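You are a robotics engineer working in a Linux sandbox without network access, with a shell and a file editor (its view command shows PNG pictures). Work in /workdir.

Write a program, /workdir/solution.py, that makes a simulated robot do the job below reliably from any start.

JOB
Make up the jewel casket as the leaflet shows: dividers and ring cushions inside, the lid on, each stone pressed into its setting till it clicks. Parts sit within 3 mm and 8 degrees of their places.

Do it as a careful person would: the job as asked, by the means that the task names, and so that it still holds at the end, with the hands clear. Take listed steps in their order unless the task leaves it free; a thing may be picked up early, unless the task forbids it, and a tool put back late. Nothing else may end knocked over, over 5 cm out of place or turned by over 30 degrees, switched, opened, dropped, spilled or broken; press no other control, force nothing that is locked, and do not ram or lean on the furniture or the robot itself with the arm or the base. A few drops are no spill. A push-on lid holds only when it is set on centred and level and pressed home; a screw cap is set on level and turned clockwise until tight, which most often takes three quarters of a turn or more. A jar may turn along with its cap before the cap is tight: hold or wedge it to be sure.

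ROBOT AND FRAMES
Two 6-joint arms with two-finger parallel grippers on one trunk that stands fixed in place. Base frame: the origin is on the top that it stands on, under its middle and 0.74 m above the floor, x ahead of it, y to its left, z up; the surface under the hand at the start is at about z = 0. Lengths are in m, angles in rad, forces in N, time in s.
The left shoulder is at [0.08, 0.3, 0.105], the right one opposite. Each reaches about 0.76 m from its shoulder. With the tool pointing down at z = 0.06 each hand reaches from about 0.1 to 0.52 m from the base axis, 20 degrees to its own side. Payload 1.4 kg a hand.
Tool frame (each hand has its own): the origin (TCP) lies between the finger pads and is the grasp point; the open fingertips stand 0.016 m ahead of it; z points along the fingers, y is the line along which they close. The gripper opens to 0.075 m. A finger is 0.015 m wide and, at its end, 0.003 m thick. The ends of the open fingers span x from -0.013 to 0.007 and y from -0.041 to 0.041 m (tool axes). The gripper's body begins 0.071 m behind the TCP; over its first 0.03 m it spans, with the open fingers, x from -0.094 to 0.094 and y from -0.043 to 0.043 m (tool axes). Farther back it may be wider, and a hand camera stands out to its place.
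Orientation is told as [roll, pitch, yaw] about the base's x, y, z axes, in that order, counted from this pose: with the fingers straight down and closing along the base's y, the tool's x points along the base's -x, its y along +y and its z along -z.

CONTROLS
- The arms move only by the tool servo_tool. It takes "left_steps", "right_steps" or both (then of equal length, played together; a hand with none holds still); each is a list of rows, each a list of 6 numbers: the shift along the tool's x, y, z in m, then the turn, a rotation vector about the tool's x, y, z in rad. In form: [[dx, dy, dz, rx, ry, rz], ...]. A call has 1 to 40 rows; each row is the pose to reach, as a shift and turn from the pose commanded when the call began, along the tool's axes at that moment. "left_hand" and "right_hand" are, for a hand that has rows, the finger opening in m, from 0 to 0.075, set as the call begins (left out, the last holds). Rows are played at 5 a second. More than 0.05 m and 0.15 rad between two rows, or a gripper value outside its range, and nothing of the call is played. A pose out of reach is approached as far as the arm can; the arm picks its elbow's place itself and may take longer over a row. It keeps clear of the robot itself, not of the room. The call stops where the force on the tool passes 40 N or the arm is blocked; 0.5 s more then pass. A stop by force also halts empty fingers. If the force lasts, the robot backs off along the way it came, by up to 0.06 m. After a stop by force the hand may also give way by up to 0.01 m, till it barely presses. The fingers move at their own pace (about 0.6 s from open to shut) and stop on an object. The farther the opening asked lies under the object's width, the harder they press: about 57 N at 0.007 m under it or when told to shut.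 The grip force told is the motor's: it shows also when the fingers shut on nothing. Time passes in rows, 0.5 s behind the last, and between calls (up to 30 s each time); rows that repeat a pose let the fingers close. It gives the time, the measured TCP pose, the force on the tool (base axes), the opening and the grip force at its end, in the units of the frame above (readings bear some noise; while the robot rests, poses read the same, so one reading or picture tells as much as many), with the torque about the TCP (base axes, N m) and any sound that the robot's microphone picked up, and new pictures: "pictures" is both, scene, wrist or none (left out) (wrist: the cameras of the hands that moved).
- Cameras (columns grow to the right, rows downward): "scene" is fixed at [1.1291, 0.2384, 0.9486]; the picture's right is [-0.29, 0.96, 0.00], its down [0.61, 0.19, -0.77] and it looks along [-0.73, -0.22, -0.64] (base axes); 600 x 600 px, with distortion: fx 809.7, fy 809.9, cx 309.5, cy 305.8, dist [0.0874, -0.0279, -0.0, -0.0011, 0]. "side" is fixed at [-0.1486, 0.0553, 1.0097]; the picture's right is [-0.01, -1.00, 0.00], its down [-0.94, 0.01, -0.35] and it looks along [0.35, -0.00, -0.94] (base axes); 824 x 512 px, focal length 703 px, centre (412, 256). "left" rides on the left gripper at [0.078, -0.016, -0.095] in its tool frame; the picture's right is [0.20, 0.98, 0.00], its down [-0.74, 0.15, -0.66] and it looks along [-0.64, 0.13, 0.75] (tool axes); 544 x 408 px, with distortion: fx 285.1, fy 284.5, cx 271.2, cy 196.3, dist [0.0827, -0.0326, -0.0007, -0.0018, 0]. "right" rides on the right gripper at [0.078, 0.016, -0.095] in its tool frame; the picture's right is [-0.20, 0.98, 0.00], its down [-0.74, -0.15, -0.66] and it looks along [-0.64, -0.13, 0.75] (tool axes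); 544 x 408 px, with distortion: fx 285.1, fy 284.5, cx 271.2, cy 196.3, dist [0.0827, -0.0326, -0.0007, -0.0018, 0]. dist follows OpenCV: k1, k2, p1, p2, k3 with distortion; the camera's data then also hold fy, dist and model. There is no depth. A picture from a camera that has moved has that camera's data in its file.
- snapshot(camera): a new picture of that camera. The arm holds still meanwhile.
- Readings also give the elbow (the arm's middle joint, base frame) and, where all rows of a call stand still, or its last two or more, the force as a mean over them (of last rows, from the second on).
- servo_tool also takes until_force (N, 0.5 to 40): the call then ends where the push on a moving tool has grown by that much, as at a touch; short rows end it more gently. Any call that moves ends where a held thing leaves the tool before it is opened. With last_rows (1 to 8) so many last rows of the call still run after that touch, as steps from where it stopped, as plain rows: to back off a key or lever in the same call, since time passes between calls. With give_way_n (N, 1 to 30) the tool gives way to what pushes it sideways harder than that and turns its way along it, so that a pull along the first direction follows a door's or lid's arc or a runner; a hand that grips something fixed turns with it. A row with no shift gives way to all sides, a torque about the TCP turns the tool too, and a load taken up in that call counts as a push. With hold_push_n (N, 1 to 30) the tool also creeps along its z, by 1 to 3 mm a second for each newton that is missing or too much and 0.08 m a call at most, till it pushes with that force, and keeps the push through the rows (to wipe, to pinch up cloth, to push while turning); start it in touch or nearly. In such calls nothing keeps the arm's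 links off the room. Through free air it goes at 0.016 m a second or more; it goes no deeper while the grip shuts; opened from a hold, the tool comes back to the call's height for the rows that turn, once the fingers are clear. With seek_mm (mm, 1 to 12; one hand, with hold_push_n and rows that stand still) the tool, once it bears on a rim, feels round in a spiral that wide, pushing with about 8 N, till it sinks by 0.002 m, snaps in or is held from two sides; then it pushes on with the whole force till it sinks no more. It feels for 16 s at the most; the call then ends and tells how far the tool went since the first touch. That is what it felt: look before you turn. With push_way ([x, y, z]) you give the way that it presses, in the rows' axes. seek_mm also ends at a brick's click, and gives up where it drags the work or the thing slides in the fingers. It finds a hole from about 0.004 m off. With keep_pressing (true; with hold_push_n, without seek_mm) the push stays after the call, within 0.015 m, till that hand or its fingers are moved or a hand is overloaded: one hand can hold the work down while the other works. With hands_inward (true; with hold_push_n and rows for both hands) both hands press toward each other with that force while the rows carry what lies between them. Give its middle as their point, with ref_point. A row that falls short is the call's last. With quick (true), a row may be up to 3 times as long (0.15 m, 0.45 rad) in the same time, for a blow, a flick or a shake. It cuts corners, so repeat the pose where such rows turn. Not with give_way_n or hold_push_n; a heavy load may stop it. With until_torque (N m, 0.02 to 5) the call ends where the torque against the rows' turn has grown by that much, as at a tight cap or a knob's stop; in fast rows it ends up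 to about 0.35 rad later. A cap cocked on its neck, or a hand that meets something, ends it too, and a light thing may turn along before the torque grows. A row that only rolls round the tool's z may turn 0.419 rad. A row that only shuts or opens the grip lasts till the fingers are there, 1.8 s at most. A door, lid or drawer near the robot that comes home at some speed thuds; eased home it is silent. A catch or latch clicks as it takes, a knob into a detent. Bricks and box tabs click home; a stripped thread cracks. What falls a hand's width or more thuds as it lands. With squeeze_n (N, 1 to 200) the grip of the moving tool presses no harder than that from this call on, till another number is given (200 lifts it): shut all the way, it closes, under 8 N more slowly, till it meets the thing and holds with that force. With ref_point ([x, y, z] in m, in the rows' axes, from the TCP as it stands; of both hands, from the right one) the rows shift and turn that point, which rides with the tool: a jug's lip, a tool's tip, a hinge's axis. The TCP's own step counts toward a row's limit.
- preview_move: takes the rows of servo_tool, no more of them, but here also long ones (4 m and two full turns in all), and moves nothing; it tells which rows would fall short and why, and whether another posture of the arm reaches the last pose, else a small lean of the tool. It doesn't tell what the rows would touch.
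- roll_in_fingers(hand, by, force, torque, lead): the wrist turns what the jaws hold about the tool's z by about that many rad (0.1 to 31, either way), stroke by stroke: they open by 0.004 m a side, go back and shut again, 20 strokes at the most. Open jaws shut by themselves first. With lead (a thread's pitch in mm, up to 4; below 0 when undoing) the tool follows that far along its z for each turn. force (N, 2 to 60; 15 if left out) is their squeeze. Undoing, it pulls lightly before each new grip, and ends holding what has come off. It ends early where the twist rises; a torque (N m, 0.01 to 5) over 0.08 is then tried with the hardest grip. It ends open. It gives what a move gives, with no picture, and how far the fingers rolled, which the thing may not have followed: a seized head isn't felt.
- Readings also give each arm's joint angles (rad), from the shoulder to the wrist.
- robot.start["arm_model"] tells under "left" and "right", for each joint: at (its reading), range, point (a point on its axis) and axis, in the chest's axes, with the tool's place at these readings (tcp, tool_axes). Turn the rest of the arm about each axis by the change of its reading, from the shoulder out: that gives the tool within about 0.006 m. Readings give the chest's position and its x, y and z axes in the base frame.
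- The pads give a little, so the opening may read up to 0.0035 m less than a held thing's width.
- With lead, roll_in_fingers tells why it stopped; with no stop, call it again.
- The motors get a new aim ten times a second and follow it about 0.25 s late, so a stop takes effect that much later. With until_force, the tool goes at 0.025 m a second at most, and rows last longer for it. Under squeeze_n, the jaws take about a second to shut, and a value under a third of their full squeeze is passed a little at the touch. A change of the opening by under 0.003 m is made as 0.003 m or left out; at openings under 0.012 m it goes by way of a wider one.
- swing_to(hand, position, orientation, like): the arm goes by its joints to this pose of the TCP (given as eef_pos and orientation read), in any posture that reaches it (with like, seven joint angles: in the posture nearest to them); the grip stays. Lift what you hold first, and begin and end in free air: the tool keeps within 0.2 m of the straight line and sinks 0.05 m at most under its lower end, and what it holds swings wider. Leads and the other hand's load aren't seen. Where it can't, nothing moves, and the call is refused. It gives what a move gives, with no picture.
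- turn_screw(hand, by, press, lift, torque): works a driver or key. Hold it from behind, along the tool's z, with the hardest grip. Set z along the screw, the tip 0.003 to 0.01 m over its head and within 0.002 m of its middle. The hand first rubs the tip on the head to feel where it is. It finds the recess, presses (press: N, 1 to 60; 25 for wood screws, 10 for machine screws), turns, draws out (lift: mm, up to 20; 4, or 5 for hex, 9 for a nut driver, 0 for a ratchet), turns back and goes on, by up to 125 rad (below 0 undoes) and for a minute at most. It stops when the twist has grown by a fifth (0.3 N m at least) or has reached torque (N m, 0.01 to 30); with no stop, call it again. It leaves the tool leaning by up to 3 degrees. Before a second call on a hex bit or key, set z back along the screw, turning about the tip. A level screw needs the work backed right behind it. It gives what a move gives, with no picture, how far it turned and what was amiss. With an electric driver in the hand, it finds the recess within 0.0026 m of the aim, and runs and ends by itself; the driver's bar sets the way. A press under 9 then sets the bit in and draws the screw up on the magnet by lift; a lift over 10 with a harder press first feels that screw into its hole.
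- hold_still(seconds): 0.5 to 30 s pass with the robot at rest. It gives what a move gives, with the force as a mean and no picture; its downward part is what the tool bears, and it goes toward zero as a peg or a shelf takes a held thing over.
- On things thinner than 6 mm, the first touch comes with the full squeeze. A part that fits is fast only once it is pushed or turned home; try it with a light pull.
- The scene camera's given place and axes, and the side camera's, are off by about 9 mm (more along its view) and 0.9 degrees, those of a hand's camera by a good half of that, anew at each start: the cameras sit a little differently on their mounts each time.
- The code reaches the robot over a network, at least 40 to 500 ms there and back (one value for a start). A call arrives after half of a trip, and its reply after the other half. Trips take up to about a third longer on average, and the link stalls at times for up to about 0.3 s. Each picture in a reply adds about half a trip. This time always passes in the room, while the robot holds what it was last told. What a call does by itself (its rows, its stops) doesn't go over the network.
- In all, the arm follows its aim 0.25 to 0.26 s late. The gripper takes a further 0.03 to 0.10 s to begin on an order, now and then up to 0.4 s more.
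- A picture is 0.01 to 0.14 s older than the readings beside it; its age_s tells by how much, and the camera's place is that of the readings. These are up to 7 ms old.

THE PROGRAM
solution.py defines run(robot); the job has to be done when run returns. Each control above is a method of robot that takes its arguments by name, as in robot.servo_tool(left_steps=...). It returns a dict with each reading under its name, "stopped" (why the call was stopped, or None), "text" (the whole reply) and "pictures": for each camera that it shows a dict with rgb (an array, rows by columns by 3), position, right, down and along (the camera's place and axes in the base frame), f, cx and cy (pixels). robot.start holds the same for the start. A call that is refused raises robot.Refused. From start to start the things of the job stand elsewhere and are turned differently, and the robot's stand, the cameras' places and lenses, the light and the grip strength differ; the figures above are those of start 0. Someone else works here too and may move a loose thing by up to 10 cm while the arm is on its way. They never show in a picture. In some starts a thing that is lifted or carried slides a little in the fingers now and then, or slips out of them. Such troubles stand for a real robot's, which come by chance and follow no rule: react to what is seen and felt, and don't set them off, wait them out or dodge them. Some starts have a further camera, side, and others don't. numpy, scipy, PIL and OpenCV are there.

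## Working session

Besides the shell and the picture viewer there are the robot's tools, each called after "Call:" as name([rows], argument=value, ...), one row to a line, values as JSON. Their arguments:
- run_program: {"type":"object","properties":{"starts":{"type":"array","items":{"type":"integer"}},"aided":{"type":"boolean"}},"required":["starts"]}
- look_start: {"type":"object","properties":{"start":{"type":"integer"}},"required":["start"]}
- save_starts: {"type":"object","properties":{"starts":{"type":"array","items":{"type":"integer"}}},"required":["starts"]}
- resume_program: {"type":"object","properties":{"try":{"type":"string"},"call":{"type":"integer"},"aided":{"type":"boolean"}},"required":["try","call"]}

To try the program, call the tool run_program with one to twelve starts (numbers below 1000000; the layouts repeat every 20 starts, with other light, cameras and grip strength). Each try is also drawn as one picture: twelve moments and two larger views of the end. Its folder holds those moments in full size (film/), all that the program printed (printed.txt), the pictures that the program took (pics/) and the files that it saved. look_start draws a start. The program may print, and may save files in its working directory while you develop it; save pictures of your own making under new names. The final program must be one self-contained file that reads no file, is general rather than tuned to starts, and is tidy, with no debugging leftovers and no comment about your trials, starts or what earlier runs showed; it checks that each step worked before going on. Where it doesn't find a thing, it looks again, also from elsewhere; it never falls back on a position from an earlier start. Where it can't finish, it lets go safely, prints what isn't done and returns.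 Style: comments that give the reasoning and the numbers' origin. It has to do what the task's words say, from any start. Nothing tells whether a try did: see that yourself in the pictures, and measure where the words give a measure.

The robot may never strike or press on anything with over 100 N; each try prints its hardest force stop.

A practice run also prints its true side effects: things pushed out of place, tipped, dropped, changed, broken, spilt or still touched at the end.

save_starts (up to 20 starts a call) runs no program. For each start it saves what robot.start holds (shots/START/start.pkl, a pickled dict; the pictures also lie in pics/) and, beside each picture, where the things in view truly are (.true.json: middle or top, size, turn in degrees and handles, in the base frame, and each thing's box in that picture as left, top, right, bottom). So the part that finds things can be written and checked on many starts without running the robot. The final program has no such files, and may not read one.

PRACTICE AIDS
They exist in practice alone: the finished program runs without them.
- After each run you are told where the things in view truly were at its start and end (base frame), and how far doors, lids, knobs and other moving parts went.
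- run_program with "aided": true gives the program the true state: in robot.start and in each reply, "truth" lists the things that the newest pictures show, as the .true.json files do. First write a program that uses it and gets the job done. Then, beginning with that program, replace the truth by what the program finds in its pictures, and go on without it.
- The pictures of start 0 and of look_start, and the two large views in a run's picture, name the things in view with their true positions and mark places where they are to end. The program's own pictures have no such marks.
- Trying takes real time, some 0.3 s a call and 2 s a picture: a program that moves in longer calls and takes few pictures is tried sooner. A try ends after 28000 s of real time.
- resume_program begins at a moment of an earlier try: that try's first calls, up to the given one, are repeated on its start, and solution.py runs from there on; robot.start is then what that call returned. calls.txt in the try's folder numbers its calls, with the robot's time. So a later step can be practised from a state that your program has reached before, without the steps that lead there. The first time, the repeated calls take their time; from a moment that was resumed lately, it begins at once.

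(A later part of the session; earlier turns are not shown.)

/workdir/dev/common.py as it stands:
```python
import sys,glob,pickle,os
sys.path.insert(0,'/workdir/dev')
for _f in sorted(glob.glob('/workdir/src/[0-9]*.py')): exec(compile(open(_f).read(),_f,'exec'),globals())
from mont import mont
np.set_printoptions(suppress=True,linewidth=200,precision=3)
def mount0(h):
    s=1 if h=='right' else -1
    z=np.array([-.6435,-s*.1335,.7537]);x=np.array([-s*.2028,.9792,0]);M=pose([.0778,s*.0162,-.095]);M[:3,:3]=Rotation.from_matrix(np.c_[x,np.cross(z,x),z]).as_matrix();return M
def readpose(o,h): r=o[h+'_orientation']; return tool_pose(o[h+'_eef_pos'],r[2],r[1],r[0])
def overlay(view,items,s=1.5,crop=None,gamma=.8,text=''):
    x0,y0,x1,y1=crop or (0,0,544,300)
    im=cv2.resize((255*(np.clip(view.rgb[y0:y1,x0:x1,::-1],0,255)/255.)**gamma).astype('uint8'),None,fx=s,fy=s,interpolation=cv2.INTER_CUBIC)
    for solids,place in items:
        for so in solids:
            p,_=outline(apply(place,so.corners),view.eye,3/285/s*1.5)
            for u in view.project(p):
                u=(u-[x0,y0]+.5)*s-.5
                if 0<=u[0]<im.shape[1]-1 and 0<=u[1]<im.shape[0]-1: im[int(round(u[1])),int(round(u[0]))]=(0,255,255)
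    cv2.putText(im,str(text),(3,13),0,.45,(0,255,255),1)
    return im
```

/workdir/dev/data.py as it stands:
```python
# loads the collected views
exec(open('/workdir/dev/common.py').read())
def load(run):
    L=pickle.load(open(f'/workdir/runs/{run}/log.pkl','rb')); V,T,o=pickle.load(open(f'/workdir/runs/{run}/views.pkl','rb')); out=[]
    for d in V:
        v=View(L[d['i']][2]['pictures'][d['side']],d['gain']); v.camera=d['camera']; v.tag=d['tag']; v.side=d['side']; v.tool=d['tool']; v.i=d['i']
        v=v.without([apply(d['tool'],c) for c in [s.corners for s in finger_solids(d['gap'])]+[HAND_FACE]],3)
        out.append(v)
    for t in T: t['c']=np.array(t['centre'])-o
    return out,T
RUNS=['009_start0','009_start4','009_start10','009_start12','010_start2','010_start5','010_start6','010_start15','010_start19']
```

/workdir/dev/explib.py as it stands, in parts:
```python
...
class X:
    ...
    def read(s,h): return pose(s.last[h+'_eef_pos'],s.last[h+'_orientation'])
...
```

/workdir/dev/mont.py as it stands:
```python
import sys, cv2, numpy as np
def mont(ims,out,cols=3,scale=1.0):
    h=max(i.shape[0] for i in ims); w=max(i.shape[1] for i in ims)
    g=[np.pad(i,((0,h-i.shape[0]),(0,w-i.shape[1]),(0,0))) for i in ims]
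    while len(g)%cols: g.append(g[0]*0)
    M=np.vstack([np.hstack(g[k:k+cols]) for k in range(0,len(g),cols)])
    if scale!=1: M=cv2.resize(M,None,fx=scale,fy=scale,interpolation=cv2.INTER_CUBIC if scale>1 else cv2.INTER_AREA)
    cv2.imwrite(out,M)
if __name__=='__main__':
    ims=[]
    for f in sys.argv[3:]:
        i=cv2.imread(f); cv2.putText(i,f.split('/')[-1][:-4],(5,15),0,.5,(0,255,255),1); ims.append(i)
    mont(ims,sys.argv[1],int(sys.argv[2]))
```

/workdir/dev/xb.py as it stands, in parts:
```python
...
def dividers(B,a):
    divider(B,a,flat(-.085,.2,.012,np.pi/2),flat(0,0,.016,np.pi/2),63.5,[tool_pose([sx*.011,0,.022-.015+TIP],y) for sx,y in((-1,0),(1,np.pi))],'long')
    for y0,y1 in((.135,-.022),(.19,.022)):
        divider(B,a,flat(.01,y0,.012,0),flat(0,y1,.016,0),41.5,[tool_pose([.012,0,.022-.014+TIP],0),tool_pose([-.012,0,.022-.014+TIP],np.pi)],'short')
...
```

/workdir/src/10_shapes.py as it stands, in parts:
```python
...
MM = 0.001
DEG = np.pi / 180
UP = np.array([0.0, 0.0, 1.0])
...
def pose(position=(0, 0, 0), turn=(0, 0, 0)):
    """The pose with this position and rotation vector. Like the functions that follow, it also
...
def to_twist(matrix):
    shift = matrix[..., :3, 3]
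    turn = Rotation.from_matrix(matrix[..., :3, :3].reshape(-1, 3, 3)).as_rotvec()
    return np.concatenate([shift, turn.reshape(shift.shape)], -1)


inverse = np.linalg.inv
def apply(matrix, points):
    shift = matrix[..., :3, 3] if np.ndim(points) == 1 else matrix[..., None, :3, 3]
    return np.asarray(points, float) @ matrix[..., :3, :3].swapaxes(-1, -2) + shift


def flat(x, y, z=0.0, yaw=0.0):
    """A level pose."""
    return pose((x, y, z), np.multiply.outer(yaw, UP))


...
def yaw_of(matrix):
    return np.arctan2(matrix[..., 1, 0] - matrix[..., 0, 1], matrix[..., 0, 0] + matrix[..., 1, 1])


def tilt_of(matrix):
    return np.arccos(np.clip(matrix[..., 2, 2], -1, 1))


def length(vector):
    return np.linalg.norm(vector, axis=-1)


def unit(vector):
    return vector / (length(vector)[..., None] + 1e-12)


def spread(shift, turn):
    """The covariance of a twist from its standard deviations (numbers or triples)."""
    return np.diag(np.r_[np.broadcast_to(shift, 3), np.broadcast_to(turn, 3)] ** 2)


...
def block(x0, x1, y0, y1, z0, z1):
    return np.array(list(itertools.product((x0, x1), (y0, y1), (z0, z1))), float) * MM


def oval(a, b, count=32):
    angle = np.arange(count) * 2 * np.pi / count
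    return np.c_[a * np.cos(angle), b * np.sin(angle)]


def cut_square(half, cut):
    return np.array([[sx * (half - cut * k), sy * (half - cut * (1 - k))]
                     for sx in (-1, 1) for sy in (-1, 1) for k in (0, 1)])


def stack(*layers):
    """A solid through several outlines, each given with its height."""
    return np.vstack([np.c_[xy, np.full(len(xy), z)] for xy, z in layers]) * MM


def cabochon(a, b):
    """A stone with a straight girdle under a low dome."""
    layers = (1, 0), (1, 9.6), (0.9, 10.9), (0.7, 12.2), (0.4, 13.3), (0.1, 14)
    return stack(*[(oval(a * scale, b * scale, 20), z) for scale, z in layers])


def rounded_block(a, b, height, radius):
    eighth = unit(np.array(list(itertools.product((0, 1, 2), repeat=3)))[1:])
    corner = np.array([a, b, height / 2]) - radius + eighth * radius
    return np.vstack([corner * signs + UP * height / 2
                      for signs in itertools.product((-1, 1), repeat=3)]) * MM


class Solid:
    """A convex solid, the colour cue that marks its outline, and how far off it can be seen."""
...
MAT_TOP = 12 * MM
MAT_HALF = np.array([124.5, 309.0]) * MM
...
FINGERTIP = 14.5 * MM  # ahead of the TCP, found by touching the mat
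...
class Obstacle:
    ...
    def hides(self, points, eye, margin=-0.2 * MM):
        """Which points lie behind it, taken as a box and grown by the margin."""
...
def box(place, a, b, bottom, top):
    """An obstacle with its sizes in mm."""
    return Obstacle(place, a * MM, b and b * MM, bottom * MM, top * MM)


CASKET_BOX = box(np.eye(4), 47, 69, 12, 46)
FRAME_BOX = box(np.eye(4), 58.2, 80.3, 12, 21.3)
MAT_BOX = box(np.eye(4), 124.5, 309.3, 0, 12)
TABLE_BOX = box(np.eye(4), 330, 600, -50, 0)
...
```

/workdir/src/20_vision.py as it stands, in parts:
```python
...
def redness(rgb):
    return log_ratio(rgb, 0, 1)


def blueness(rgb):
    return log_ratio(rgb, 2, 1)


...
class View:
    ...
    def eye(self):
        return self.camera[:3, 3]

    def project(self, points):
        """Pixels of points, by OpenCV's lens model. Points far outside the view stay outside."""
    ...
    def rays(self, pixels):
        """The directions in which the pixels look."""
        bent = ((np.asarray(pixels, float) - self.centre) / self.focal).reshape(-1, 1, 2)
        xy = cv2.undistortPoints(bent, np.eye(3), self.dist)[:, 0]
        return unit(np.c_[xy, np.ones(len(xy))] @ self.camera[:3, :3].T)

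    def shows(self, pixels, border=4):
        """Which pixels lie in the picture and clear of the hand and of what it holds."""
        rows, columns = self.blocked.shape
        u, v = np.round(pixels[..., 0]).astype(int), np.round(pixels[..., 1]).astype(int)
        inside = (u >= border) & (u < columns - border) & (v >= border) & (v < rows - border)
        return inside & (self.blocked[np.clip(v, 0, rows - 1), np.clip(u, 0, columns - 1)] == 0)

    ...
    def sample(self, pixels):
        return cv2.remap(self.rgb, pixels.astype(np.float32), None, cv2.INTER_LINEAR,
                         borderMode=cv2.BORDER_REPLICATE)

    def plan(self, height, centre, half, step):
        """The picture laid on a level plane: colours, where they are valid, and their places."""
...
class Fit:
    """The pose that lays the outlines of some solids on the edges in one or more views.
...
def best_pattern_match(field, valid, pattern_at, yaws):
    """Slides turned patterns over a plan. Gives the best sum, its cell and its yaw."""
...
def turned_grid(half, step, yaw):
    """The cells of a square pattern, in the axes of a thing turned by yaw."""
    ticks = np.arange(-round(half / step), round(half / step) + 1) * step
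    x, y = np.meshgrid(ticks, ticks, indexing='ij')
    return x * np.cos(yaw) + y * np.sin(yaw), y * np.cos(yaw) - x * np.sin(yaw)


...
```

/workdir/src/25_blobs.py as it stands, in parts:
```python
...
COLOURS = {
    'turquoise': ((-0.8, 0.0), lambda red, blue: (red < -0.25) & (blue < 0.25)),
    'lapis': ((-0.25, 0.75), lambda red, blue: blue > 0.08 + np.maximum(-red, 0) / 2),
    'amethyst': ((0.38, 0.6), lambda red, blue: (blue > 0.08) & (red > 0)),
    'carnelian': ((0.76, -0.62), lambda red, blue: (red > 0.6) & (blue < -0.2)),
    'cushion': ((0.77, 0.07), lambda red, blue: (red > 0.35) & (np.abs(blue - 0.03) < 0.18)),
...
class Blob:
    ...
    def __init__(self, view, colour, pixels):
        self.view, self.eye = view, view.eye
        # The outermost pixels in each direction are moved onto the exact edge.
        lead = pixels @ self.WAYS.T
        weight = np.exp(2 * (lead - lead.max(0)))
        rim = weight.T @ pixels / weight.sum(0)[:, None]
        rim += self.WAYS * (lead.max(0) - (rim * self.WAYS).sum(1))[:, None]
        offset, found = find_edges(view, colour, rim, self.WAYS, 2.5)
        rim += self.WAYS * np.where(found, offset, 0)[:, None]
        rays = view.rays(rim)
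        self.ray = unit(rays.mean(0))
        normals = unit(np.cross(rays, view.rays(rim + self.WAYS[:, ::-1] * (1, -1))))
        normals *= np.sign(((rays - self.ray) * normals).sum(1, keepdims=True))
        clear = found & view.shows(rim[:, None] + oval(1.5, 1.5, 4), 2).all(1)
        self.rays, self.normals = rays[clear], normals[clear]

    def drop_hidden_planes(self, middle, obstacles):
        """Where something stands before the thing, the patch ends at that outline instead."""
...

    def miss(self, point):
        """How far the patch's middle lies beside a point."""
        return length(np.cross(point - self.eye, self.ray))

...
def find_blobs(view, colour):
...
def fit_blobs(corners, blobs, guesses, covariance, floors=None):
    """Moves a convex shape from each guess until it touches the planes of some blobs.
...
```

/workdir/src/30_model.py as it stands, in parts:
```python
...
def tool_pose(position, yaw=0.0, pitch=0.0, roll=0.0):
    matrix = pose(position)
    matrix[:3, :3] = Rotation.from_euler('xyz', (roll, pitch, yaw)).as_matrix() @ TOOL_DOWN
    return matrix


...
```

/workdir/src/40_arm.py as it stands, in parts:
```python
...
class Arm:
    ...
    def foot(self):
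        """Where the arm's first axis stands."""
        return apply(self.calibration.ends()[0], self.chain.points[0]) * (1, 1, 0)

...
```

View /workdir/tmp/m.png

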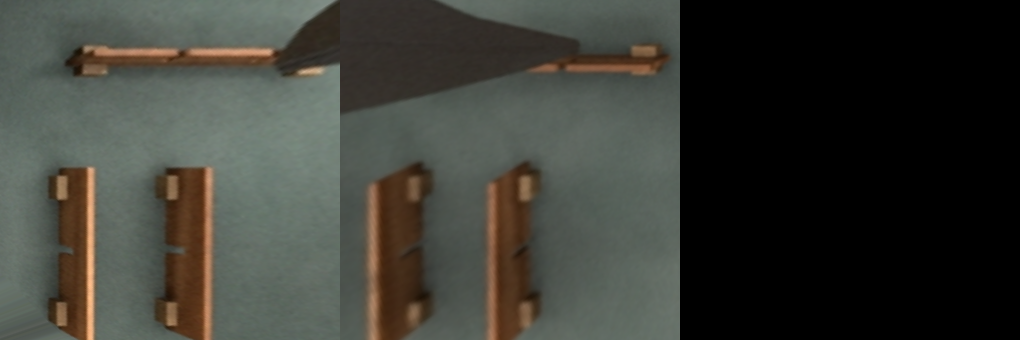

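```bash
cd /workdir; cat > src/50_parts.py <<'E'


# ---------------------------------------------------------------- the parts of the kit
# A part's own frame has its origin in the middle of its foot, and x along its length.

# The tool's pose in the part's frame, the width between the pads, whether the part has to be set
# down and taken anew before it can go in, and how much worse it is than the ideal grip.
Grip = collections.namedtuple('Grip', 'pose width rough fault')


def grip(point, depth, width, azimuth=0, lean=0, roll=0, rough=False, fault=0.0):
    """A grip whose fingertips reach some depth past a point (mm and degrees). Leaning turns the
    hand about the line along which it closes, so the pads still lie flat; rolling does not."""
    turned = (pose(np.multiply(point, MM), UP * azimuth * DEG) @ pose(turn=(0, lean * DEG, 0))
              @ pose(turn=(roll * DEG, 0, 0)))
    return Grip(turned @ tool_pose(UP * (FINGERTIP - depth * MM)), width * MM, rough or roll != 0,
                fault + abs(lean) / 60 + abs(roll) / 30 + 0.3 * rough)


def stone_grips(width, length=None):
    """Upright, the tips end 4.6 mm over the stone's foot: on its girdle, yet above the setting.
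    From the side or from below they only have to get past its middle."""
    sides = [(0, width)] + ([(90, length)] if length else [])
    return [grip((0, 0, 7), depth, across, azimuth, lean, roll, azimuth != 0, 0.1 * (depth < 2))
            for azimuth, across in sides for lean in range(-180, 180, 6)
            for depth in ([max(2.4 - abs(lean) / 10, 1)] if abs(lean) < 20 else [1.3, 3.5])
            for roll in ((0, -12, 12, -22, 22) if lean % 18 == 0 else [0])]


def cushion_grips():
    """End to end, by the upper half: the fingers then stay above the dividers."""
    return [grip((0, 0, 11), 0, across, azimuth, lean, roll, azimuth == 0)
            for azimuth, across in ((90, 39), (0, 36)) for lean in range(-180, 180, 6)
            for roll in (0, -10, 10, -20, 20, -30, 30)]


def divider_grips(ideal):
    """Deep, so that the divider does not pivot, and beside its middle, where the other one
    crosses. The ideal place is given along the tool's x, which points toward the camera."""
    return [grip((x, 0, 22), 14, 3, lean=lean, fault=abs(x - ideal) / 60)
            for x in (-22, -12, 12, 22) for lean in range(-24, 25, 6)]


def knob_grips():
    return [grip((0, 0, 22), 4.5, 21, azimuth, lean)
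            for azimuth in range(0, 180, 15) for lean in range(-18, 19, 6)]


class Kind:
    """A kind of part. Its seats are (x, y, z, yaw) in mm and degrees, in the frame of the casket or
    of the lid. It looks the same after 1 / turns of a full turn. The last stretch of its way in,
    the lead, has to be straight down. Tilted by one of the rests, it can lie on a level top."""

    def __init__(self, name, corners, seats, turns, grips, lead, rests=(0,), marks=None,
                 squeeze=200):
        self.name, self.corners, self.grips = name, corners, grips
        self.marks, self.squeeze = marks, squeeze
        self.seats = [flat(x * MM, y * MM, z * MM, yaw * DEG) for x, y, z, yaw in seats]
        self.turns = flat(0, 0, 0, np.arange(turns) * 2 * np.pi / turns)
        self.lead, self.rests = lead * MM, np.array(rests) * DEG
        self.size = corners.max(0)  # half length, half width and height
        self.middle = UP * self.size[2] / 2
        self.round = turns > 4


def divider(name, half, seats, ideal):
    corners = block(-half, half, -1.5, 1.5, 0, 22)
    return Kind(name, corners, seats, 2, divider_grips(ideal), 33, marks=[Solid(corners, 'divider')])


def bezel(outline_, x, y, top):
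    return Solid(stack((outline_ + (x, y), top - 3.3), (outline_ + (x, y), top)), 'gold')


CORNER_SETTINGS = list(itertools.product((-50, 50), (-29, 29)))
BEZEL_TOP, KNOB_TOP = 11.8, 29.8
BEZELS = ([bezel(oval(8.6, 8.6), x, y, BEZEL_TOP) for x, y in CORNER_SETTINGS]
          + [bezel(oval(12.56, 8.6), 0, y, BEZEL_TOP) for y in (-30, 30)]
          + [bezel(cut_square(8.63, 2.4), x, 0, BEZEL_TOP) for x in (-36, 36)]
          + [bezel(oval(9.5, 9.5), 0, 0, KNOB_TOP)])

LONG_DIVIDER = divider('long divider', 63.5, [(0, 0, 16, 90)], -12)
SHORT_DIVIDER = divider('short divider', 41.5, [(0, -22, 16, 0), (0, 22, 16, 0)], 12)
CUSHION = Kind('cushion', rounded_block(19.2, 17.55, 19.6, 4.1),
               [(-20.5, 0, 16, 90), (20.5, 0, 16, 90)], 2, cushion_grips(), 22, (0, 90, 180),
               squeeze=20)  # narrows the foam by 4 mm, which eases it between the dividers
LID = Kind('lid', np.vstack([block(-68, 68, -46.65, 46.65, 0, 8.5), BEZELS[-1].corners]),
           [(0, 0, 40, 90)], 2, knob_grips(), 10, marks=BEZELS)
# A seated stone's foot lies 2.8 mm under the top of its bezel.
TURQUOISE = Kind('turquoise', cabochon(6.85, 6.85), [(x, y, 9, 0) for x, y in CORNER_SETTINGS],
                 24, stone_grips(13.7), 6, (0, 90, 135))
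CARNELIAN = Kind('carnelian', cabochon(11, 6.9), [(0, -30, 9, 0), (0, 30, 9, 0)],
                 2, stone_grips(13.8, 22), 6, (0, 90, 135))
LAPIS = Kind('lapis', stack((cut_square(7.08, 1.85), 0), (cut_square(7.08, 1.85), 8.8),
                            (cut_square(3.1, 0.8), 14)), [(-36, 0, 9, 0), (36, 0, 9, 0)],
             4, stone_grips(14.2), 6, (0, 90, 135, 180))
AMETHYST = Kind('amethyst', cabochon(7.95, 7.95), [(0, 0, 27, 0)],
                24, stone_grips(15.9), 6, (0, 90, 135))
DIVIDERS = [LONG_DIVIDER, SHORT_DIVIDER]
STONES = [TURQUOISE, CARNELIAN, LAPIS, AMETHYST]
KIT = DIVIDERS + [CUSHION, LID] + STONES  # in the leaflet's order


def level(place, height=None):
    return flat(*place[:2, 3], place[2, 3] if height is None else height, yaw_of(place))


def turned_spread(hold, shift, turn):
    """A covariance given along the tool's axes, for a twist about the held part's axes."""
    turning = np.kron(np.eye(2), hold[:3, :3])
    return turning.T @ spread(shift, turn) @ turning


class Part:
    """One part, and where it is believed to be."""

    def __init__(self, kind, place):
        self.kind, self.place = kind, place
        self.hold = None  # its pose in the tool frame, while a hand has it
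        self.seat = None  # its number among the kind's seats, once it is fitted
        self.misses = 0  # the views in a row that should have shown it and did not
        self.seen_from = np.inf  # the distance of the view that placed it

    @property
    def middle(self):
        return apply(self.place, self.kind.middle)

    @property
    def corners(self):
        return apply(self.place, self.kind.corners)

    def obstacles(self):
        """Loose parts count as 2 mm larger, since some have only been seen from afar."""
        a, b, height = self.kind.size / MM + (2 if self.seat is None else 0.5)
        if self.kind is LID:
            return [box(self.place, a, b, 0, BEZEL_TOP), box(self.place, 11, None, 0, KNOB_TOP)]
        return [box(self.place, a, None if self.kind.round else b, 0, height)]

    def in_sight(self, view, obstacles):
        """Whether a view has to show it, if it is still there."""
        points = self.middle + (self.corners[::3] - self.middle) * 0.7
        shown = view.shows(view.project(points), 8) & (length(points - view.eye) < 0.3)
        for obstacle in obstacles:
            shown &= ~obstacle.hides(points, view.eye)
        return shown.mean() > 0.8


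class Panel(Part):
    """The lid or a divider: flat parts, which are found by the edges of their marks."""

    def _fit(self, views, guess, covariance, reaches):
        fit = Fit(views, self.kind.marks, guess, covariance, reaches, slack=0.4 * MM)
        fit.place = pose(fit.shifts[-1]) @ fit.place  # as the last view has it
        return fit

    def _upright_fit(self, views, height, reaches):
        return self._fit(views, level(self.place, height),
                         spread((4 * MM, 4 * MM, 0.3 * MM), np.array([0.2, 0.2, 4]) * DEG), reaches)

    def locate(self, views, floors, reaches=(8, 5, 3, 2, 2)):
        """Fits its pose to some views, as standing on a floor unless they clearly say otherwise.
        Gives whether it was found."""
        height = min((floor.top for floor in floors), key=lambda top: abs(top - self.place[2, 3]))
        fit = self._upright_fit(views, height, reaches)
        free = self._fit(views, self.place, spread(4 * MM, 5 * DEG), reaches)
        if free.quality > 1.2 * fit.quality and free.share > 0.45:
            fit = free
        note('    locate', None, None, kind=self.kind.name, free=fit is free, n=fit.count, share=round(fit.share, 2), q=round(fit.quality, 2), qf=round(free.quality, 2))  #D
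        if fit.count > 25 and fit.share > 0.45:
            self.place = fit.place
            return True
        return False

    def follow(self, view, floors):
        """Whether a view shows it. Only views about as near as the best so far move it."""
        distance, before = length(self.middle - view.eye), self.place
        if distance > 0.33 or not self.locate([view], floors):
            return False
        if distance > 1.2 * self.seen_from:
            self.place = before
        self.seen_from = min(self.seen_from, distance)
        return True

    def in_hand(self, view, tool):
        """Its pose in the tool frame as a view shows it, or None. The pads fix all but the
        slide and the pivot between them; the lid's round knob can also spin and tip."""
        turn = (3, 5, 3) if self.kind is LID else (0.3, 3, 0.15)
        covariance = turned_spread(self.hold, np.array([2, 0.3, 2]) * MM, np.array(turn) * DEG)
        fit = self._fit([view], tool @ self.hold, covariance, (12, 8, 5, 3, 2, 2))
        note('    in hand', None, None, n=fit.count, share=round(fit.share, 2), q=round(fit.quality, 2))  #D
        return inverse(tool) @ fit.place if fit.count > 20 and fit.share > 0.4 else None


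class Lump(Part):
    """A stone or a cushion, found by its colour. It may lie any way up."""

    def blob_in(self, view, obstacles=()):
        blobs = [blob for blob in find_blobs(view, self.kind.name)
                 if blob.miss(self.middle) < self.kind.size[0] + 5 * MM]
        if not blobs:
            return None
        blob = min(blobs, key=lambda blob: blob.miss(self.middle))
        blob.drop_hidden_planes(self.middle, obstacles)
        return blob

    def follow(self, view, floors):
        """Whether a view shows it. Only views about as near as the best so far move it."""
        blob, distance = self.blob_in(view), length(self.middle - view.eye)
        if blob and blob.whole > 0.8 and distance < 1.2 * self.seen_from:
            self.place = pose(blob.at_height(self.middle[2]) - self.middle) @ self.place
            self.seen_from = min(self.seen_from, distance)
        return blob is not None

    def _guesses(self, tilts):
        spins = [0] if self.kind.round else np.arange(0, 360 / len(self.kind.turns), 30)
        return [pose(self.middle, UP * azimuth * DEG) @ pose(turn=(0, tilt * DEG, 0))
                @ pose(-self.kind.middle, UP * spin * DEG) for tilt in tilts for spin in spins
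                for azimuth in (range(0, 360, 45) if 0 < tilt < 180 else [0])]

    def _bare_foot(self, place, blob):
        """Whether the foot, in this pose, faces the eye and is evenly shaded there, as a flat face
        is. An outline hardly tells the top from the foot."""
        if unit(place[:3, 3] - blob.eye) @ place[:3, 2] < 0.35:
            return False
        rings = np.vstack([oval(*self.kind.size[:2] * scale, 12) for scale in (0.2, 0.45, 0.7)])
        shades = blob.view.sample(blob.view.project(apply(place, np.c_[rings, np.zeros(36)]))[None])
        return shades.sum(2).std() < 0.08 * shades.sum(2).mean()

    def locate(self, views, floors):
        """Fits its pose to some close views. Gives whether it was found.

        An upright part fits the outlines up to about 15 worse than the best tilted pose, which has
        more freedom; for a part that truly lies tilted, the difference is above 45. So tilted poses
        are charged 12, and up to 30 where the part could not rest so without leaning on something.
        """
        blobs = [self.blob_in(view, floors) for view in views]
        if blobs[-1] is None or blobs[-1].whole < 0.25:
            return False
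        blobs = [blob for blob in blobs if blob and blob.whole >= 0.25]
        heights, corners = np.array([floor.top for floor in floors]), self.kind.corners
        upright, costs = fit_blobs(corners, blobs, self._guesses([0]),
                                   spread(5 * MM, (0.002, 0.002, 0.5)), heights)
        tilted, more = fit_blobs(corners, blobs, self._guesses([35, 90, 135, 180]),
                                 spread(5 * MM, 0.4), heights)
        unrest = np.abs(tilt_of(tilted)[:, None] - self.kind.rests).min(1)
        more += 12 + np.minimum((unrest / (6 * DEG)) ** 2, 18)
        more += [sum(-15 * self._bare_foot(place, blob) for blob in blobs)
                 + 20 * (self.kind is CUSHION and tilt_of(place) > 60 * DEG) for place in tilted]
        place = np.concatenate([upright, tilted])[np.r_[costs, more].argmin()]
        note('    locate', None, None, kind=self.kind.name, planes=[len(b.normals) for b in blobs], up=round(costs.min()), tilted=round(more.min()), tilt=round(tilt_of(place) / DEG))  #D
        if min(costs.min(), more.min()) > 3 * sum(len(blob.normals) for blob in blobs) + 20:
            return False
        if self.kind.round and tilt_of(place) > 5 * DEG:  # lets its y, where the pads go, lie level
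            place = place @ flat(0, 0, 0, np.arctan2(place[2, 1], place[2, 0]))
        self.place = place
        return True

    def in_hand(self, view, tool):
        """Its pose in the tool frame as a view shows it, or None."""
        blob = self.blob_in(view)
        if blob is None or len(blob.normals) < 5:
            return None
        turn = (12, 8, 6) if self.kind is CUSHION else (1, 3, 1)
        covariance = turned_spread(self.hold, np.array([1.5, 0.2, 1]) * MM, np.array(turn) * DEG)
        places, costs = fit_blobs(self.kind.corners, [blob], [tool @ self.hold], covariance)
        note('    in hand', None, None, planes=len(blob.normals), cost=round(costs[0]))  #D
        return inverse(tool) @ places[0]


# ---------------------------------------------------------------- spotting parts in a view

def spot_lumps(view, kind, floors):
    """A part for each patch that has the kind's colour, and its size if it rests on a floor."""
    for blob in find_blobs(view, kind.name):
        if blob.whole < 0.6 or blob.ray[2] > -0.3:
            continue
        found = []
        for floor in floors:
            middle = blob.at_height(floor.top + kind.middle[2])
            radius = blob.radius * length(middle - view.eye)
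            if (floor.distance(middle - kind.middle) < kind.size[1]
                    and all(other.distance(middle) > 0 and not other.hides(middle, view.eye)
                            for other in floors)):
                found.append((abs(np.log(radius / kind.radius)), middle))
        error, middle = min(found, key=lambda entry: entry[0], default=(np.inf, None))
        if error < 0.3 and length(middle - view.eye) < 0.4:
            yield Lump(kind, pose(middle - kind.middle))


def spot_dividers(view):
    """A part for each long, narrow piece of wood on the mat."""
    step = 1.5 * MM
    colours, valid, points = view.plan(MAT_TOP + 11 * MM, (0, 0), MAT_HALF + 0.02, step)
    behind = view.eye + (points - view.eye) * (view.eye[2] - MAT_TOP) / (view.eye[2] - points[..., 2:])
    wood = (valid & (redness(colours) > 0.15) & (blueness(colours) < -0.15)
            & (np.abs(behind[..., :2]) < MAT_HALF - 3 * MM).all(-1)
            & ~FRAME_BOX.hides(behind, view.eye, 3 * MM) & ~CASKET_BOX.hides(behind, view.eye, 3 * MM))
    count, labels = cv2.connectedComponents(wood.astype(np.uint8))
    cut_off = labels[cv2.dilate((~valid).astype(np.uint8), np.ones((3, 3))) > 0]
    for label in np.setdiff1d(np.flatnonzero(np.bincount(labels.ravel()) > 80), np.r_[0, cut_off]):
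        cells = points[labels == label]
        axis = np.linalg.eigh(np.cov(cells.T))[1][:, -1]
        along, across = (cells - cells.mean(0)) @ axis, (cells - cells.mean(0)) @ np.cross(UP, axis)
        # Seen aslant, a divider's height adds to its length.
        ray = cells.mean(0) - view.eye
        half = (np.ptp(along) - abs(ray @ axis / ray[2]) * 18 * MM) / 2
        middle = cells.mean(0) + axis * (along.max() + along.min()) / 2
        for kind in DIVIDERS:
            if abs(half - kind.size[0]) < 8 * MM and across.std() < 15 * MM:
                yield Panel(kind, flat(*middle[:2], MAT_TOP, np.arctan2(axis[1], axis[0])))


def spot_lid(view):
    """A part for the place where gold lies most like the lid's bezels."""
    step = 2.5 * MM
    colours, valid, points = view.plan(MAT_TOP + 7 * MM, view.eye, (0.3, 0.3), step)
    gold = np.clip((-blueness(colours) - 0.2 - np.abs(redness(colours) - 0.1)) / 0.2, 0, 1)

    def pattern(yaw):
        x, y = turned_grid(0.085, step, yaw)
        rings = np.any([np.hypot(x - mark[0], y - mark[1]) < 9 * MM
                        for mark in (bezel_.corners.mean(0) for bezel_ in BEZELS[:-1])], 0)
        plate = (np.abs(x) < 62 * MM) & (np.abs(y) < 41 * MM) & (np.hypot(x, y) > 20 * MM) & ~rings
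        return (rings / rings.sum() - plate / plate.sum()).astype(np.float32)

    score, cell, yaw = best_pattern_match(gold, valid, pattern, np.arange(0, 180, 5) * DEG)
    note('    lid score', None, None, score=round(score, 2))  #D
    if score > 0.15:
        yield Panel(LID, flat(*points[cell][:2], MAT_TOP - 4 * MM, yaw))
E
python3 - <<'E'
p='/workdir/src/25_blobs.py'; s=open(p).read()
s=s.replace('''        self.ray = unit(rays.mean(0))
''','''        self.ray = unit(rays.mean(0))
        self.radius = length(rays - self.ray).mean()  # as an angle
''')
s=s.replace('''    def miss(self, point):''','''    def at_height(self, height):
        return self.eye + self.ray * (height - self.eye[2]) / self.ray[2]

    def miss(self, point):''')
open(p,'w').write(s)
p='/workdir/src/50_parts.py'; s=open(p).read()
s=s.replace('''        self.round = turns > 4
''','''        self.radius = np.median(length(corners - self.middle))
        self.round = turns > 4
''')
open(p,'w').write(s)
p='/workdir/dev/common.py'; s=open(p).read()
s=s.replace("from mont import mont\n","from mont import mont\nVERBOSE=0\ndef note(tag,arm,target,**k):\n    if VERBOSE: print(tag,k)\n")
open(p,'w').write(s)
E
cat > tmp/l.py <<'E'
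exec(open('/workdir/dev/data.py').read())
import time
floors=[TABLE_BOX,MAT_BOX,FRAME_BOX]
print([(k.name,round(k.radius*1e3,1),len(k.grips)) for k in KIT])
for run in RUNS:
    V,T=load(run); t0=time.time(); out=[]; R={}
    for k,v in enumerate(V):
        for p in list(spot_dividers(v))+list(spot_lid(v)):
            g=p.place; ok=p.locate([v],floors,(14,10,7,5,3,2,2))
            t=min([t for t in T if t['name'].endswith(p.kind.name)],key=lambda t:length(t['c']-p.middle)); e=(p.middle-t['c'])*1e3
            out.append('%d%s%s%s'%(k,p.kind.name[:2],'+' if ok else '-','' if length(e)<2 and ok else np.round(e).astype(int)))
    print(run,' '.join(out),'%.1fs'%(time.time()-t0))
E
python3 tmp/l.py
```

```text
[('long divider', np.float64(64.5), 36), ('short divider', np.float64(43.0), 36), ('cushion', np.float64(24.2), 840), ('lid', np.float64(17.7), 84), ('turquoise', np.float64(7.2), 261), ('carnelian', np.float64(7.9), 522), ('lapis', np.float64(9.0), 261), ('amethyst', np.float64(7.9), 261)]
009_start0 0sh-[3 1 0] 0sh-[3 1 0] 0li+ 1li+ 2li+ 3sh+[ 0  1 -3] 6li-[ 2 -3 -4] 7li+ 8sh-[ 3 -3  0] 8sh+[ 1 -2 -2] 9li+ 10li+ 11li+ 13li+ 14li+ 15li+ 16li+ 5.1s
009_start4 0li+ 1li+ 2lo+ 2sh+ 2sh+ 3li+ 4sh+[3 0 0] 4sh-[4 0 0] 6sh-[-2  0  0] 6sh-[-2  0  0] 6li+ 7sh+ 8li+ 10sh-[3 1 0] 10li-[ 1 -3 -4] 15li+ 16li+ 17li+ 18li+ 4.2s
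009_start10 0lo+[ 1  2 -1] 0li+ 1li-[ 3 -3 -4] 2sh+ 2sh+ 3li+ 4lo+[ 1  0 -3] 4sh-[ 2 -1  0] 4sh-[ 2 -1  0] 5li+ 7li-[ 2 -1 -4] 9sh+ 9sh+ 10sh-[ 3 -5  0] 10sh-[ 2 -4  0] 11li+ 13li+[3 0 0] 15li-[-21 -82  -4] 17li+ 18li+ 19li+ 20li+ 21sh+ 22sh+ 22li-[ 4 93 -4] 23sh+ 5.6s
009_start12 0li+ 1li-[ 2 -5 -4] 2li+ 3sh+ 3sh+ 5sh+ 6sh-[4 2 0] 6li-[-48  22  -4] 8li+ 9lo+ 10sh+ 10sh+ 12li+[3 3 0] 15li+ 17li+ 18li+ 19li+ 20li+ 21sh+ 6.3s
010_start2 0lo-[0 5 0] 0li+ 1li-[ 2 -5 -4] 2li+ 3sh+ 3sh+ 5sh+ 6sh-[4 1 0] 6li-[-47  30  -4] 8li+ 9lo+[-1 -2  0] 10sh+ 10sh+ 15li+ 16li+ 18li+ 4.4s
010_start5 2sh+ 3li+[ 4 -1 -3] 4li+[ 2  0 -4] 5sh+ 5sh+ 6li+ 9sh-[4 0 0] 10sh+ 10sh+ 11li+[ 0  2 -3] 12li+[ 0  2 -3] 17li-[-26  -5   0] 18li-[-26  -5   0] 21sh+ 22lo+[-1 -4  0] 5.2s
010_start6 0li+ 1li-[ 3 -5 -4] 2lo+ 2sh+ 2sh+ 3li+ 6li+ 7sh+[ 0  0 -3] 7sh+[ 1  0 -2] 8li+ 9sh+ 9sh+ 10lo-[0 4 0] 10li-[-3 -1 -4] 11li-[-59   8  -4] 13li+ 14li+ 15li+ 16li+ 17li+ 18li+ 20li+[ 2 -1  0] 21sh+ 22li-[54 24 -4] 23lo+[ 0 -3  0] 8.5s
010_start15 0li+ 1li+ 2li+ 3sh+ 6li-[ 4 -5 -4] 8li+ 9lo+[ 0 -1 -2] 9sh-[ 2 -1  0] 10li+ 11li-[-35  36  -4] 13li+ 14li+[1 2 0] 15li+ 17li+ 18li+ 19li+ 20li+ 23li+ 24li-[-48  51  -4] 6.6s
010_start19 0li+ 1li+ 2li+ 3lo+ 3sh+ 3sh+ 4sh-[2 0 0] 7li+ 10sh+ 11li+ 13li+ 15li+ 17li+ 18li+ 19li+ 20li+ 21li+ 22li+ 5.9s
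```

```bash
cd /workdir; cat > tmp/l.py <<'E'
exec(open('/workdir/dev/data.py').read())
floors=[TABLE_BOX,MAT_BOX,FRAME_BOX]; ims=[]
for run in RUNS:
    V,T=load(run)
    for k,v in enumerate(V):
        for kind,P in ((LONG_DIVIDER,flat(-.085,.2,.012,np.pi/2)),(SHORT_DIVIDER,flat(.01,.19,.012)),(SHORT_DIVIDER,flat(.01,.135,.012))):
            p=Panel(kind,P); d=length(p.middle-v.eye)
            if d>.27 or not p.in_sight(v,[]): continue
            f=p._upright_fit([v],.012,(8,5,3,2,2)); g=p._fit([v],P,spread(4*MM,5*DEG),(8,5,3,2,2))
            print(run,k,kind.name[:2],'d%.0f'%(d*1e3),'up sh%.2f q%.2f'%(f.share,f.quality),np.round(to_twist(inverse(P)@f.place)*[1e3,1e3,1e3,57,57,57],1),'free q%.2f'%g.quality,np.round(to_twist(inverse(P)@g.place)*[1e3,1e3,1e3,57,57,57],1))
            u=v.project(p.middle).astype(int); x0=int(np.clip(u[0]-70,0,404)); y0=int(np.clip(u[1]-60,0,288))
            if len(ims)<15: ims.append(overlay(v,[(kind.marks,f.place)],s=2.3,crop=(x0,y0,x0+140,y0+120),text=f'{run[4:]} {k} {f.share:.2f}'))
mont(ims,'tmp/m.png',5)
E
python3 tmp/l.py | head -40
```

```text
009_start0 3 sh d268 up sh0.87 q0.84 [ 0.1  0.  -0.1 -0.   0.  -0.1] free q0.86 [ 0.2  0.2 -0.6 -0.5  0.4  0.1]
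009_start4 2 lo d223 up sh0.83 q0.76 [-0.8 -0.1 -0.3 -0.  -0.  -0. ] free q0.80 [-0.7 -0.3 -1.4 -0.1  0.4 -0.1]
009_start4 2 sh d263 up sh0.83 q0.74 [-0.2 -0.9 -0.   0.   0.  -0.1] free q0.74 [ 0.4 -1.1 -0.6 -0.   1.1 -0.2]
009_start4 7 sh d225 up sh0.76 q0.71 [-0.5 -0.4 -0.1  0.   0.   0.1] free q0.71 [-0.4 -0.2 -1.2 -0.1 -0.4  0. ]
009_start10 2 lo d237 up sh0.87 q0.80 [ 0.5  0.  -0.  -0.  -0.  -0.1] free q0.78 [ 0.  -0.1  0.  -0.4 -1.1  0.1]
009_start10 9 sh d264 up sh0.83 q0.56 [-0.1  0.3 -0.   0.   0.   0.2] free q0.64 [ 0.4  0.9 -0.2  1.7  1.5  0.1]
009_start10 9 sh d267 up sh0.83 q0.72 [-0.  -0.1 -0.  -0.   0.   0. ] free q0.74 [-0.2 -0.2 -0.3 -0.1  1.1 -0.2]
009_start10 21 lo d234 up sh0.85 q0.81 [ 0.  -0.5 -0.2 -0.   0.  -0.3] free q0.61 [ 0.4 -1.  -1.5 -2.5 -1.9 -0.3]
009_start10 22 sh d211 up sh0.83 q0.71 [-0.2 -0.2 -0.1 -0.   0.  -0.1] free q0.71 [-0.6 -0.2  0.5 -0.5  0.8 -0.1]
009_start10 23 sh d202 up sh0.87 q0.83 [ 0.  -0.1 -0.1  0.  -0.   0. ] free q0.86 [ 0.2  0.  -0.1  0.2 -0.6 -0.5]
009_start10 23 sh d172 up sh0.87 q0.82 [ 0.1 -0.  -0.2  0.   0.   0. ] free q0.82 [ 0.2  0.2 -0.6 -0.1 -0.2 -0.1]
009_start12 3 sh d263 up sh0.85 q0.80 [-0.2  0.5 -0.  -0.   0.   0.2] free q0.83 [-0.1  0.6 -0.3 -0.7  0.3  0.3]
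009_start12 5 sh d244 up sh0.78 q0.71 [-0.6 -0.2 -0.1  0.  -0.   0.2] free q0.76 [-0.8 -0.4 -1.1  0.3 -0.1  0.1]
009_start12 10 sh d266 up sh0.74 q0.65 [-0.3 -0.5 -0.   0.   0.   0.2] free q0.69 [ 0.1 -0.3 -0.8 -0.1  0.2  0.2]
009_start12 10 sh d260 up sh0.87 q0.80 [ 0.2 -0.5  0.  -0.1 -0.   0. ] free q0.89 [ 0.1 -0.6  0.2 -0.5  0.   0. ]
009_start12 21 sh d189 up sh0.75 q0.68 [ 0.1 -0.7 -0.1  0.1  0.  -0. ] free q0.71 [ 0.3 -0.6 -0.3  0.5  0.3 -0.1]
010_start2 3 sh d270 up sh0.87 q0.84 [-0.1  0.  -0.2  0.   0.  -0. ] free q0.86 [ 0.   0.3 -0.6 -0.   0.4  0.1]
010_start2 5 sh d259 up sh0.85 q0.74 [-0.7 -0.1 -0.   0.  -0.   0.3] free q0.76 [-0.8 -0.1 -0.6  0.7 -0.4  0.2]
010_start2 10 lo d253 up sh0.90 q0.81 [ 0.4 -0.5 -0.  -0.1  0.  -0.1] free q0.84 [ 0.3 -0.5  0.2 -0.7  0.5 -0.1]
010_start5 5 lo d247 up sh0.90 q0.83 [-0.2 -0.  -0.  -0.   0.  -0.1] free q0.84 [ 0.  -0.  -0.  -0.1  0.3 -0.2]
010_start5 5 sh d260 up sh0.77 q0.70 [ 0.   0.1 -0.  -0.   0.   0.1] free q0.70 [-0.   0.1 -0.5 -0.2  1.   0.2]
010_start5 9 lo d267 up sh0.85 q0.79 [-1.  -0.2 -0.1 -0.   0.   0. ] free q0.83 [-0.8 -2.5 -3.4 -9.2 -2.2  1.1]
010_start5 10 sh d241 up sh0.94 q0.78 [ 0.3 -0.7 -0.  -0.   0.  -0.3] free q0.78 [ 0.4 -0.9 -1.1 -0.   0.4 -0.2]
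010_start5 10 sh d257 up sh0.88 q0.82 [ 0.2 -0.4 -0.1  0.   0.  -0.3] free q0.82 [ 0.3 -0.9 -1.5  0.6 -0.  -0.2]
010_start5 19 lo d206 up sh0.90 q0.80 [ 0.1 -1.  -0.8 -0.1  0.  -0.1] free q0.88 [ 0.3 -1.4 -1.2 -0.6  0.4 -0.5]
010_start5 21 sh d251 up sh0.86 q0.82 [-0.3 -1.7 -0.1  0.   0.  -0.4] free q0.45 [-0.2 -3.  -1.7 -2.   1.8  0.6]
010_start6 2 lo d246 up sh0.91 q0.81 [-1.6  0.4 -0.2 -0.  -0.   0. ] free q0.83 [-1.4 -0.  -1.4 -0.1  1.  -0.3]
010_start6 9 sh d251 up sh0.86 q0.78 [ 0.4 -0.8 -0.  -0.   0.  -0.1] free q0.83 [ 0.3 -1.  -1.4 -0.2  1.1 -0.1]
010_start6 9 sh d263 up sh0.85 q0.80 [ 0.1 -0.5 -0.1  0.   0.  -0.2] free q0.82 [ 0.2 -0.8 -1.   0.2  0.4 -0.2]
010_start6 21 sh d201 up sh0.87 q0.80 [ 0.1  0.1 -0.2 -0.   0.   0.1] free q0.81 [ 0.3  0.5 -1.  -0.3 -0.4 -0.2]
010_start6 23 lo d218 up sh0.91 q0.69 [-1.3  0.2 -0.1 -0.2 -0.   0.1] free q0.80 [-0.7  0.   0.5 -1.1 -0.7  0.1]
010_start15 3 sh d260 up sh0.87 q0.82 [ 0.2  0.  -0.1 -0.   0.  -0.2] free q0.85 [ 0.3  0.3 -0.8 -0.3  0.5  0.1]
010_start15 28 sh d247 up sh0.88 q0.82 [-0. -1. -0. -0. -0.  0.] free q0.82 [ 0.2 -0.7  0.4 -0.4 -0.9  0.8]
010_start19 3 lo d242 up sh0.86 q0.77 [-0.6  0.  -0.3 -0.  -0.  -0. ] free q0.80 [-0.5 -0.3 -1.5 -0.1  0.8 -0.3]
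010_start19 10 sh d246 up sh0.82 q0.73 [-0.6 -0.4 -0.1 -0.   0.   0. ] free q0.75 [-0.5 -0.2 -1.2 -0.1 -0.4 -0.1]
```

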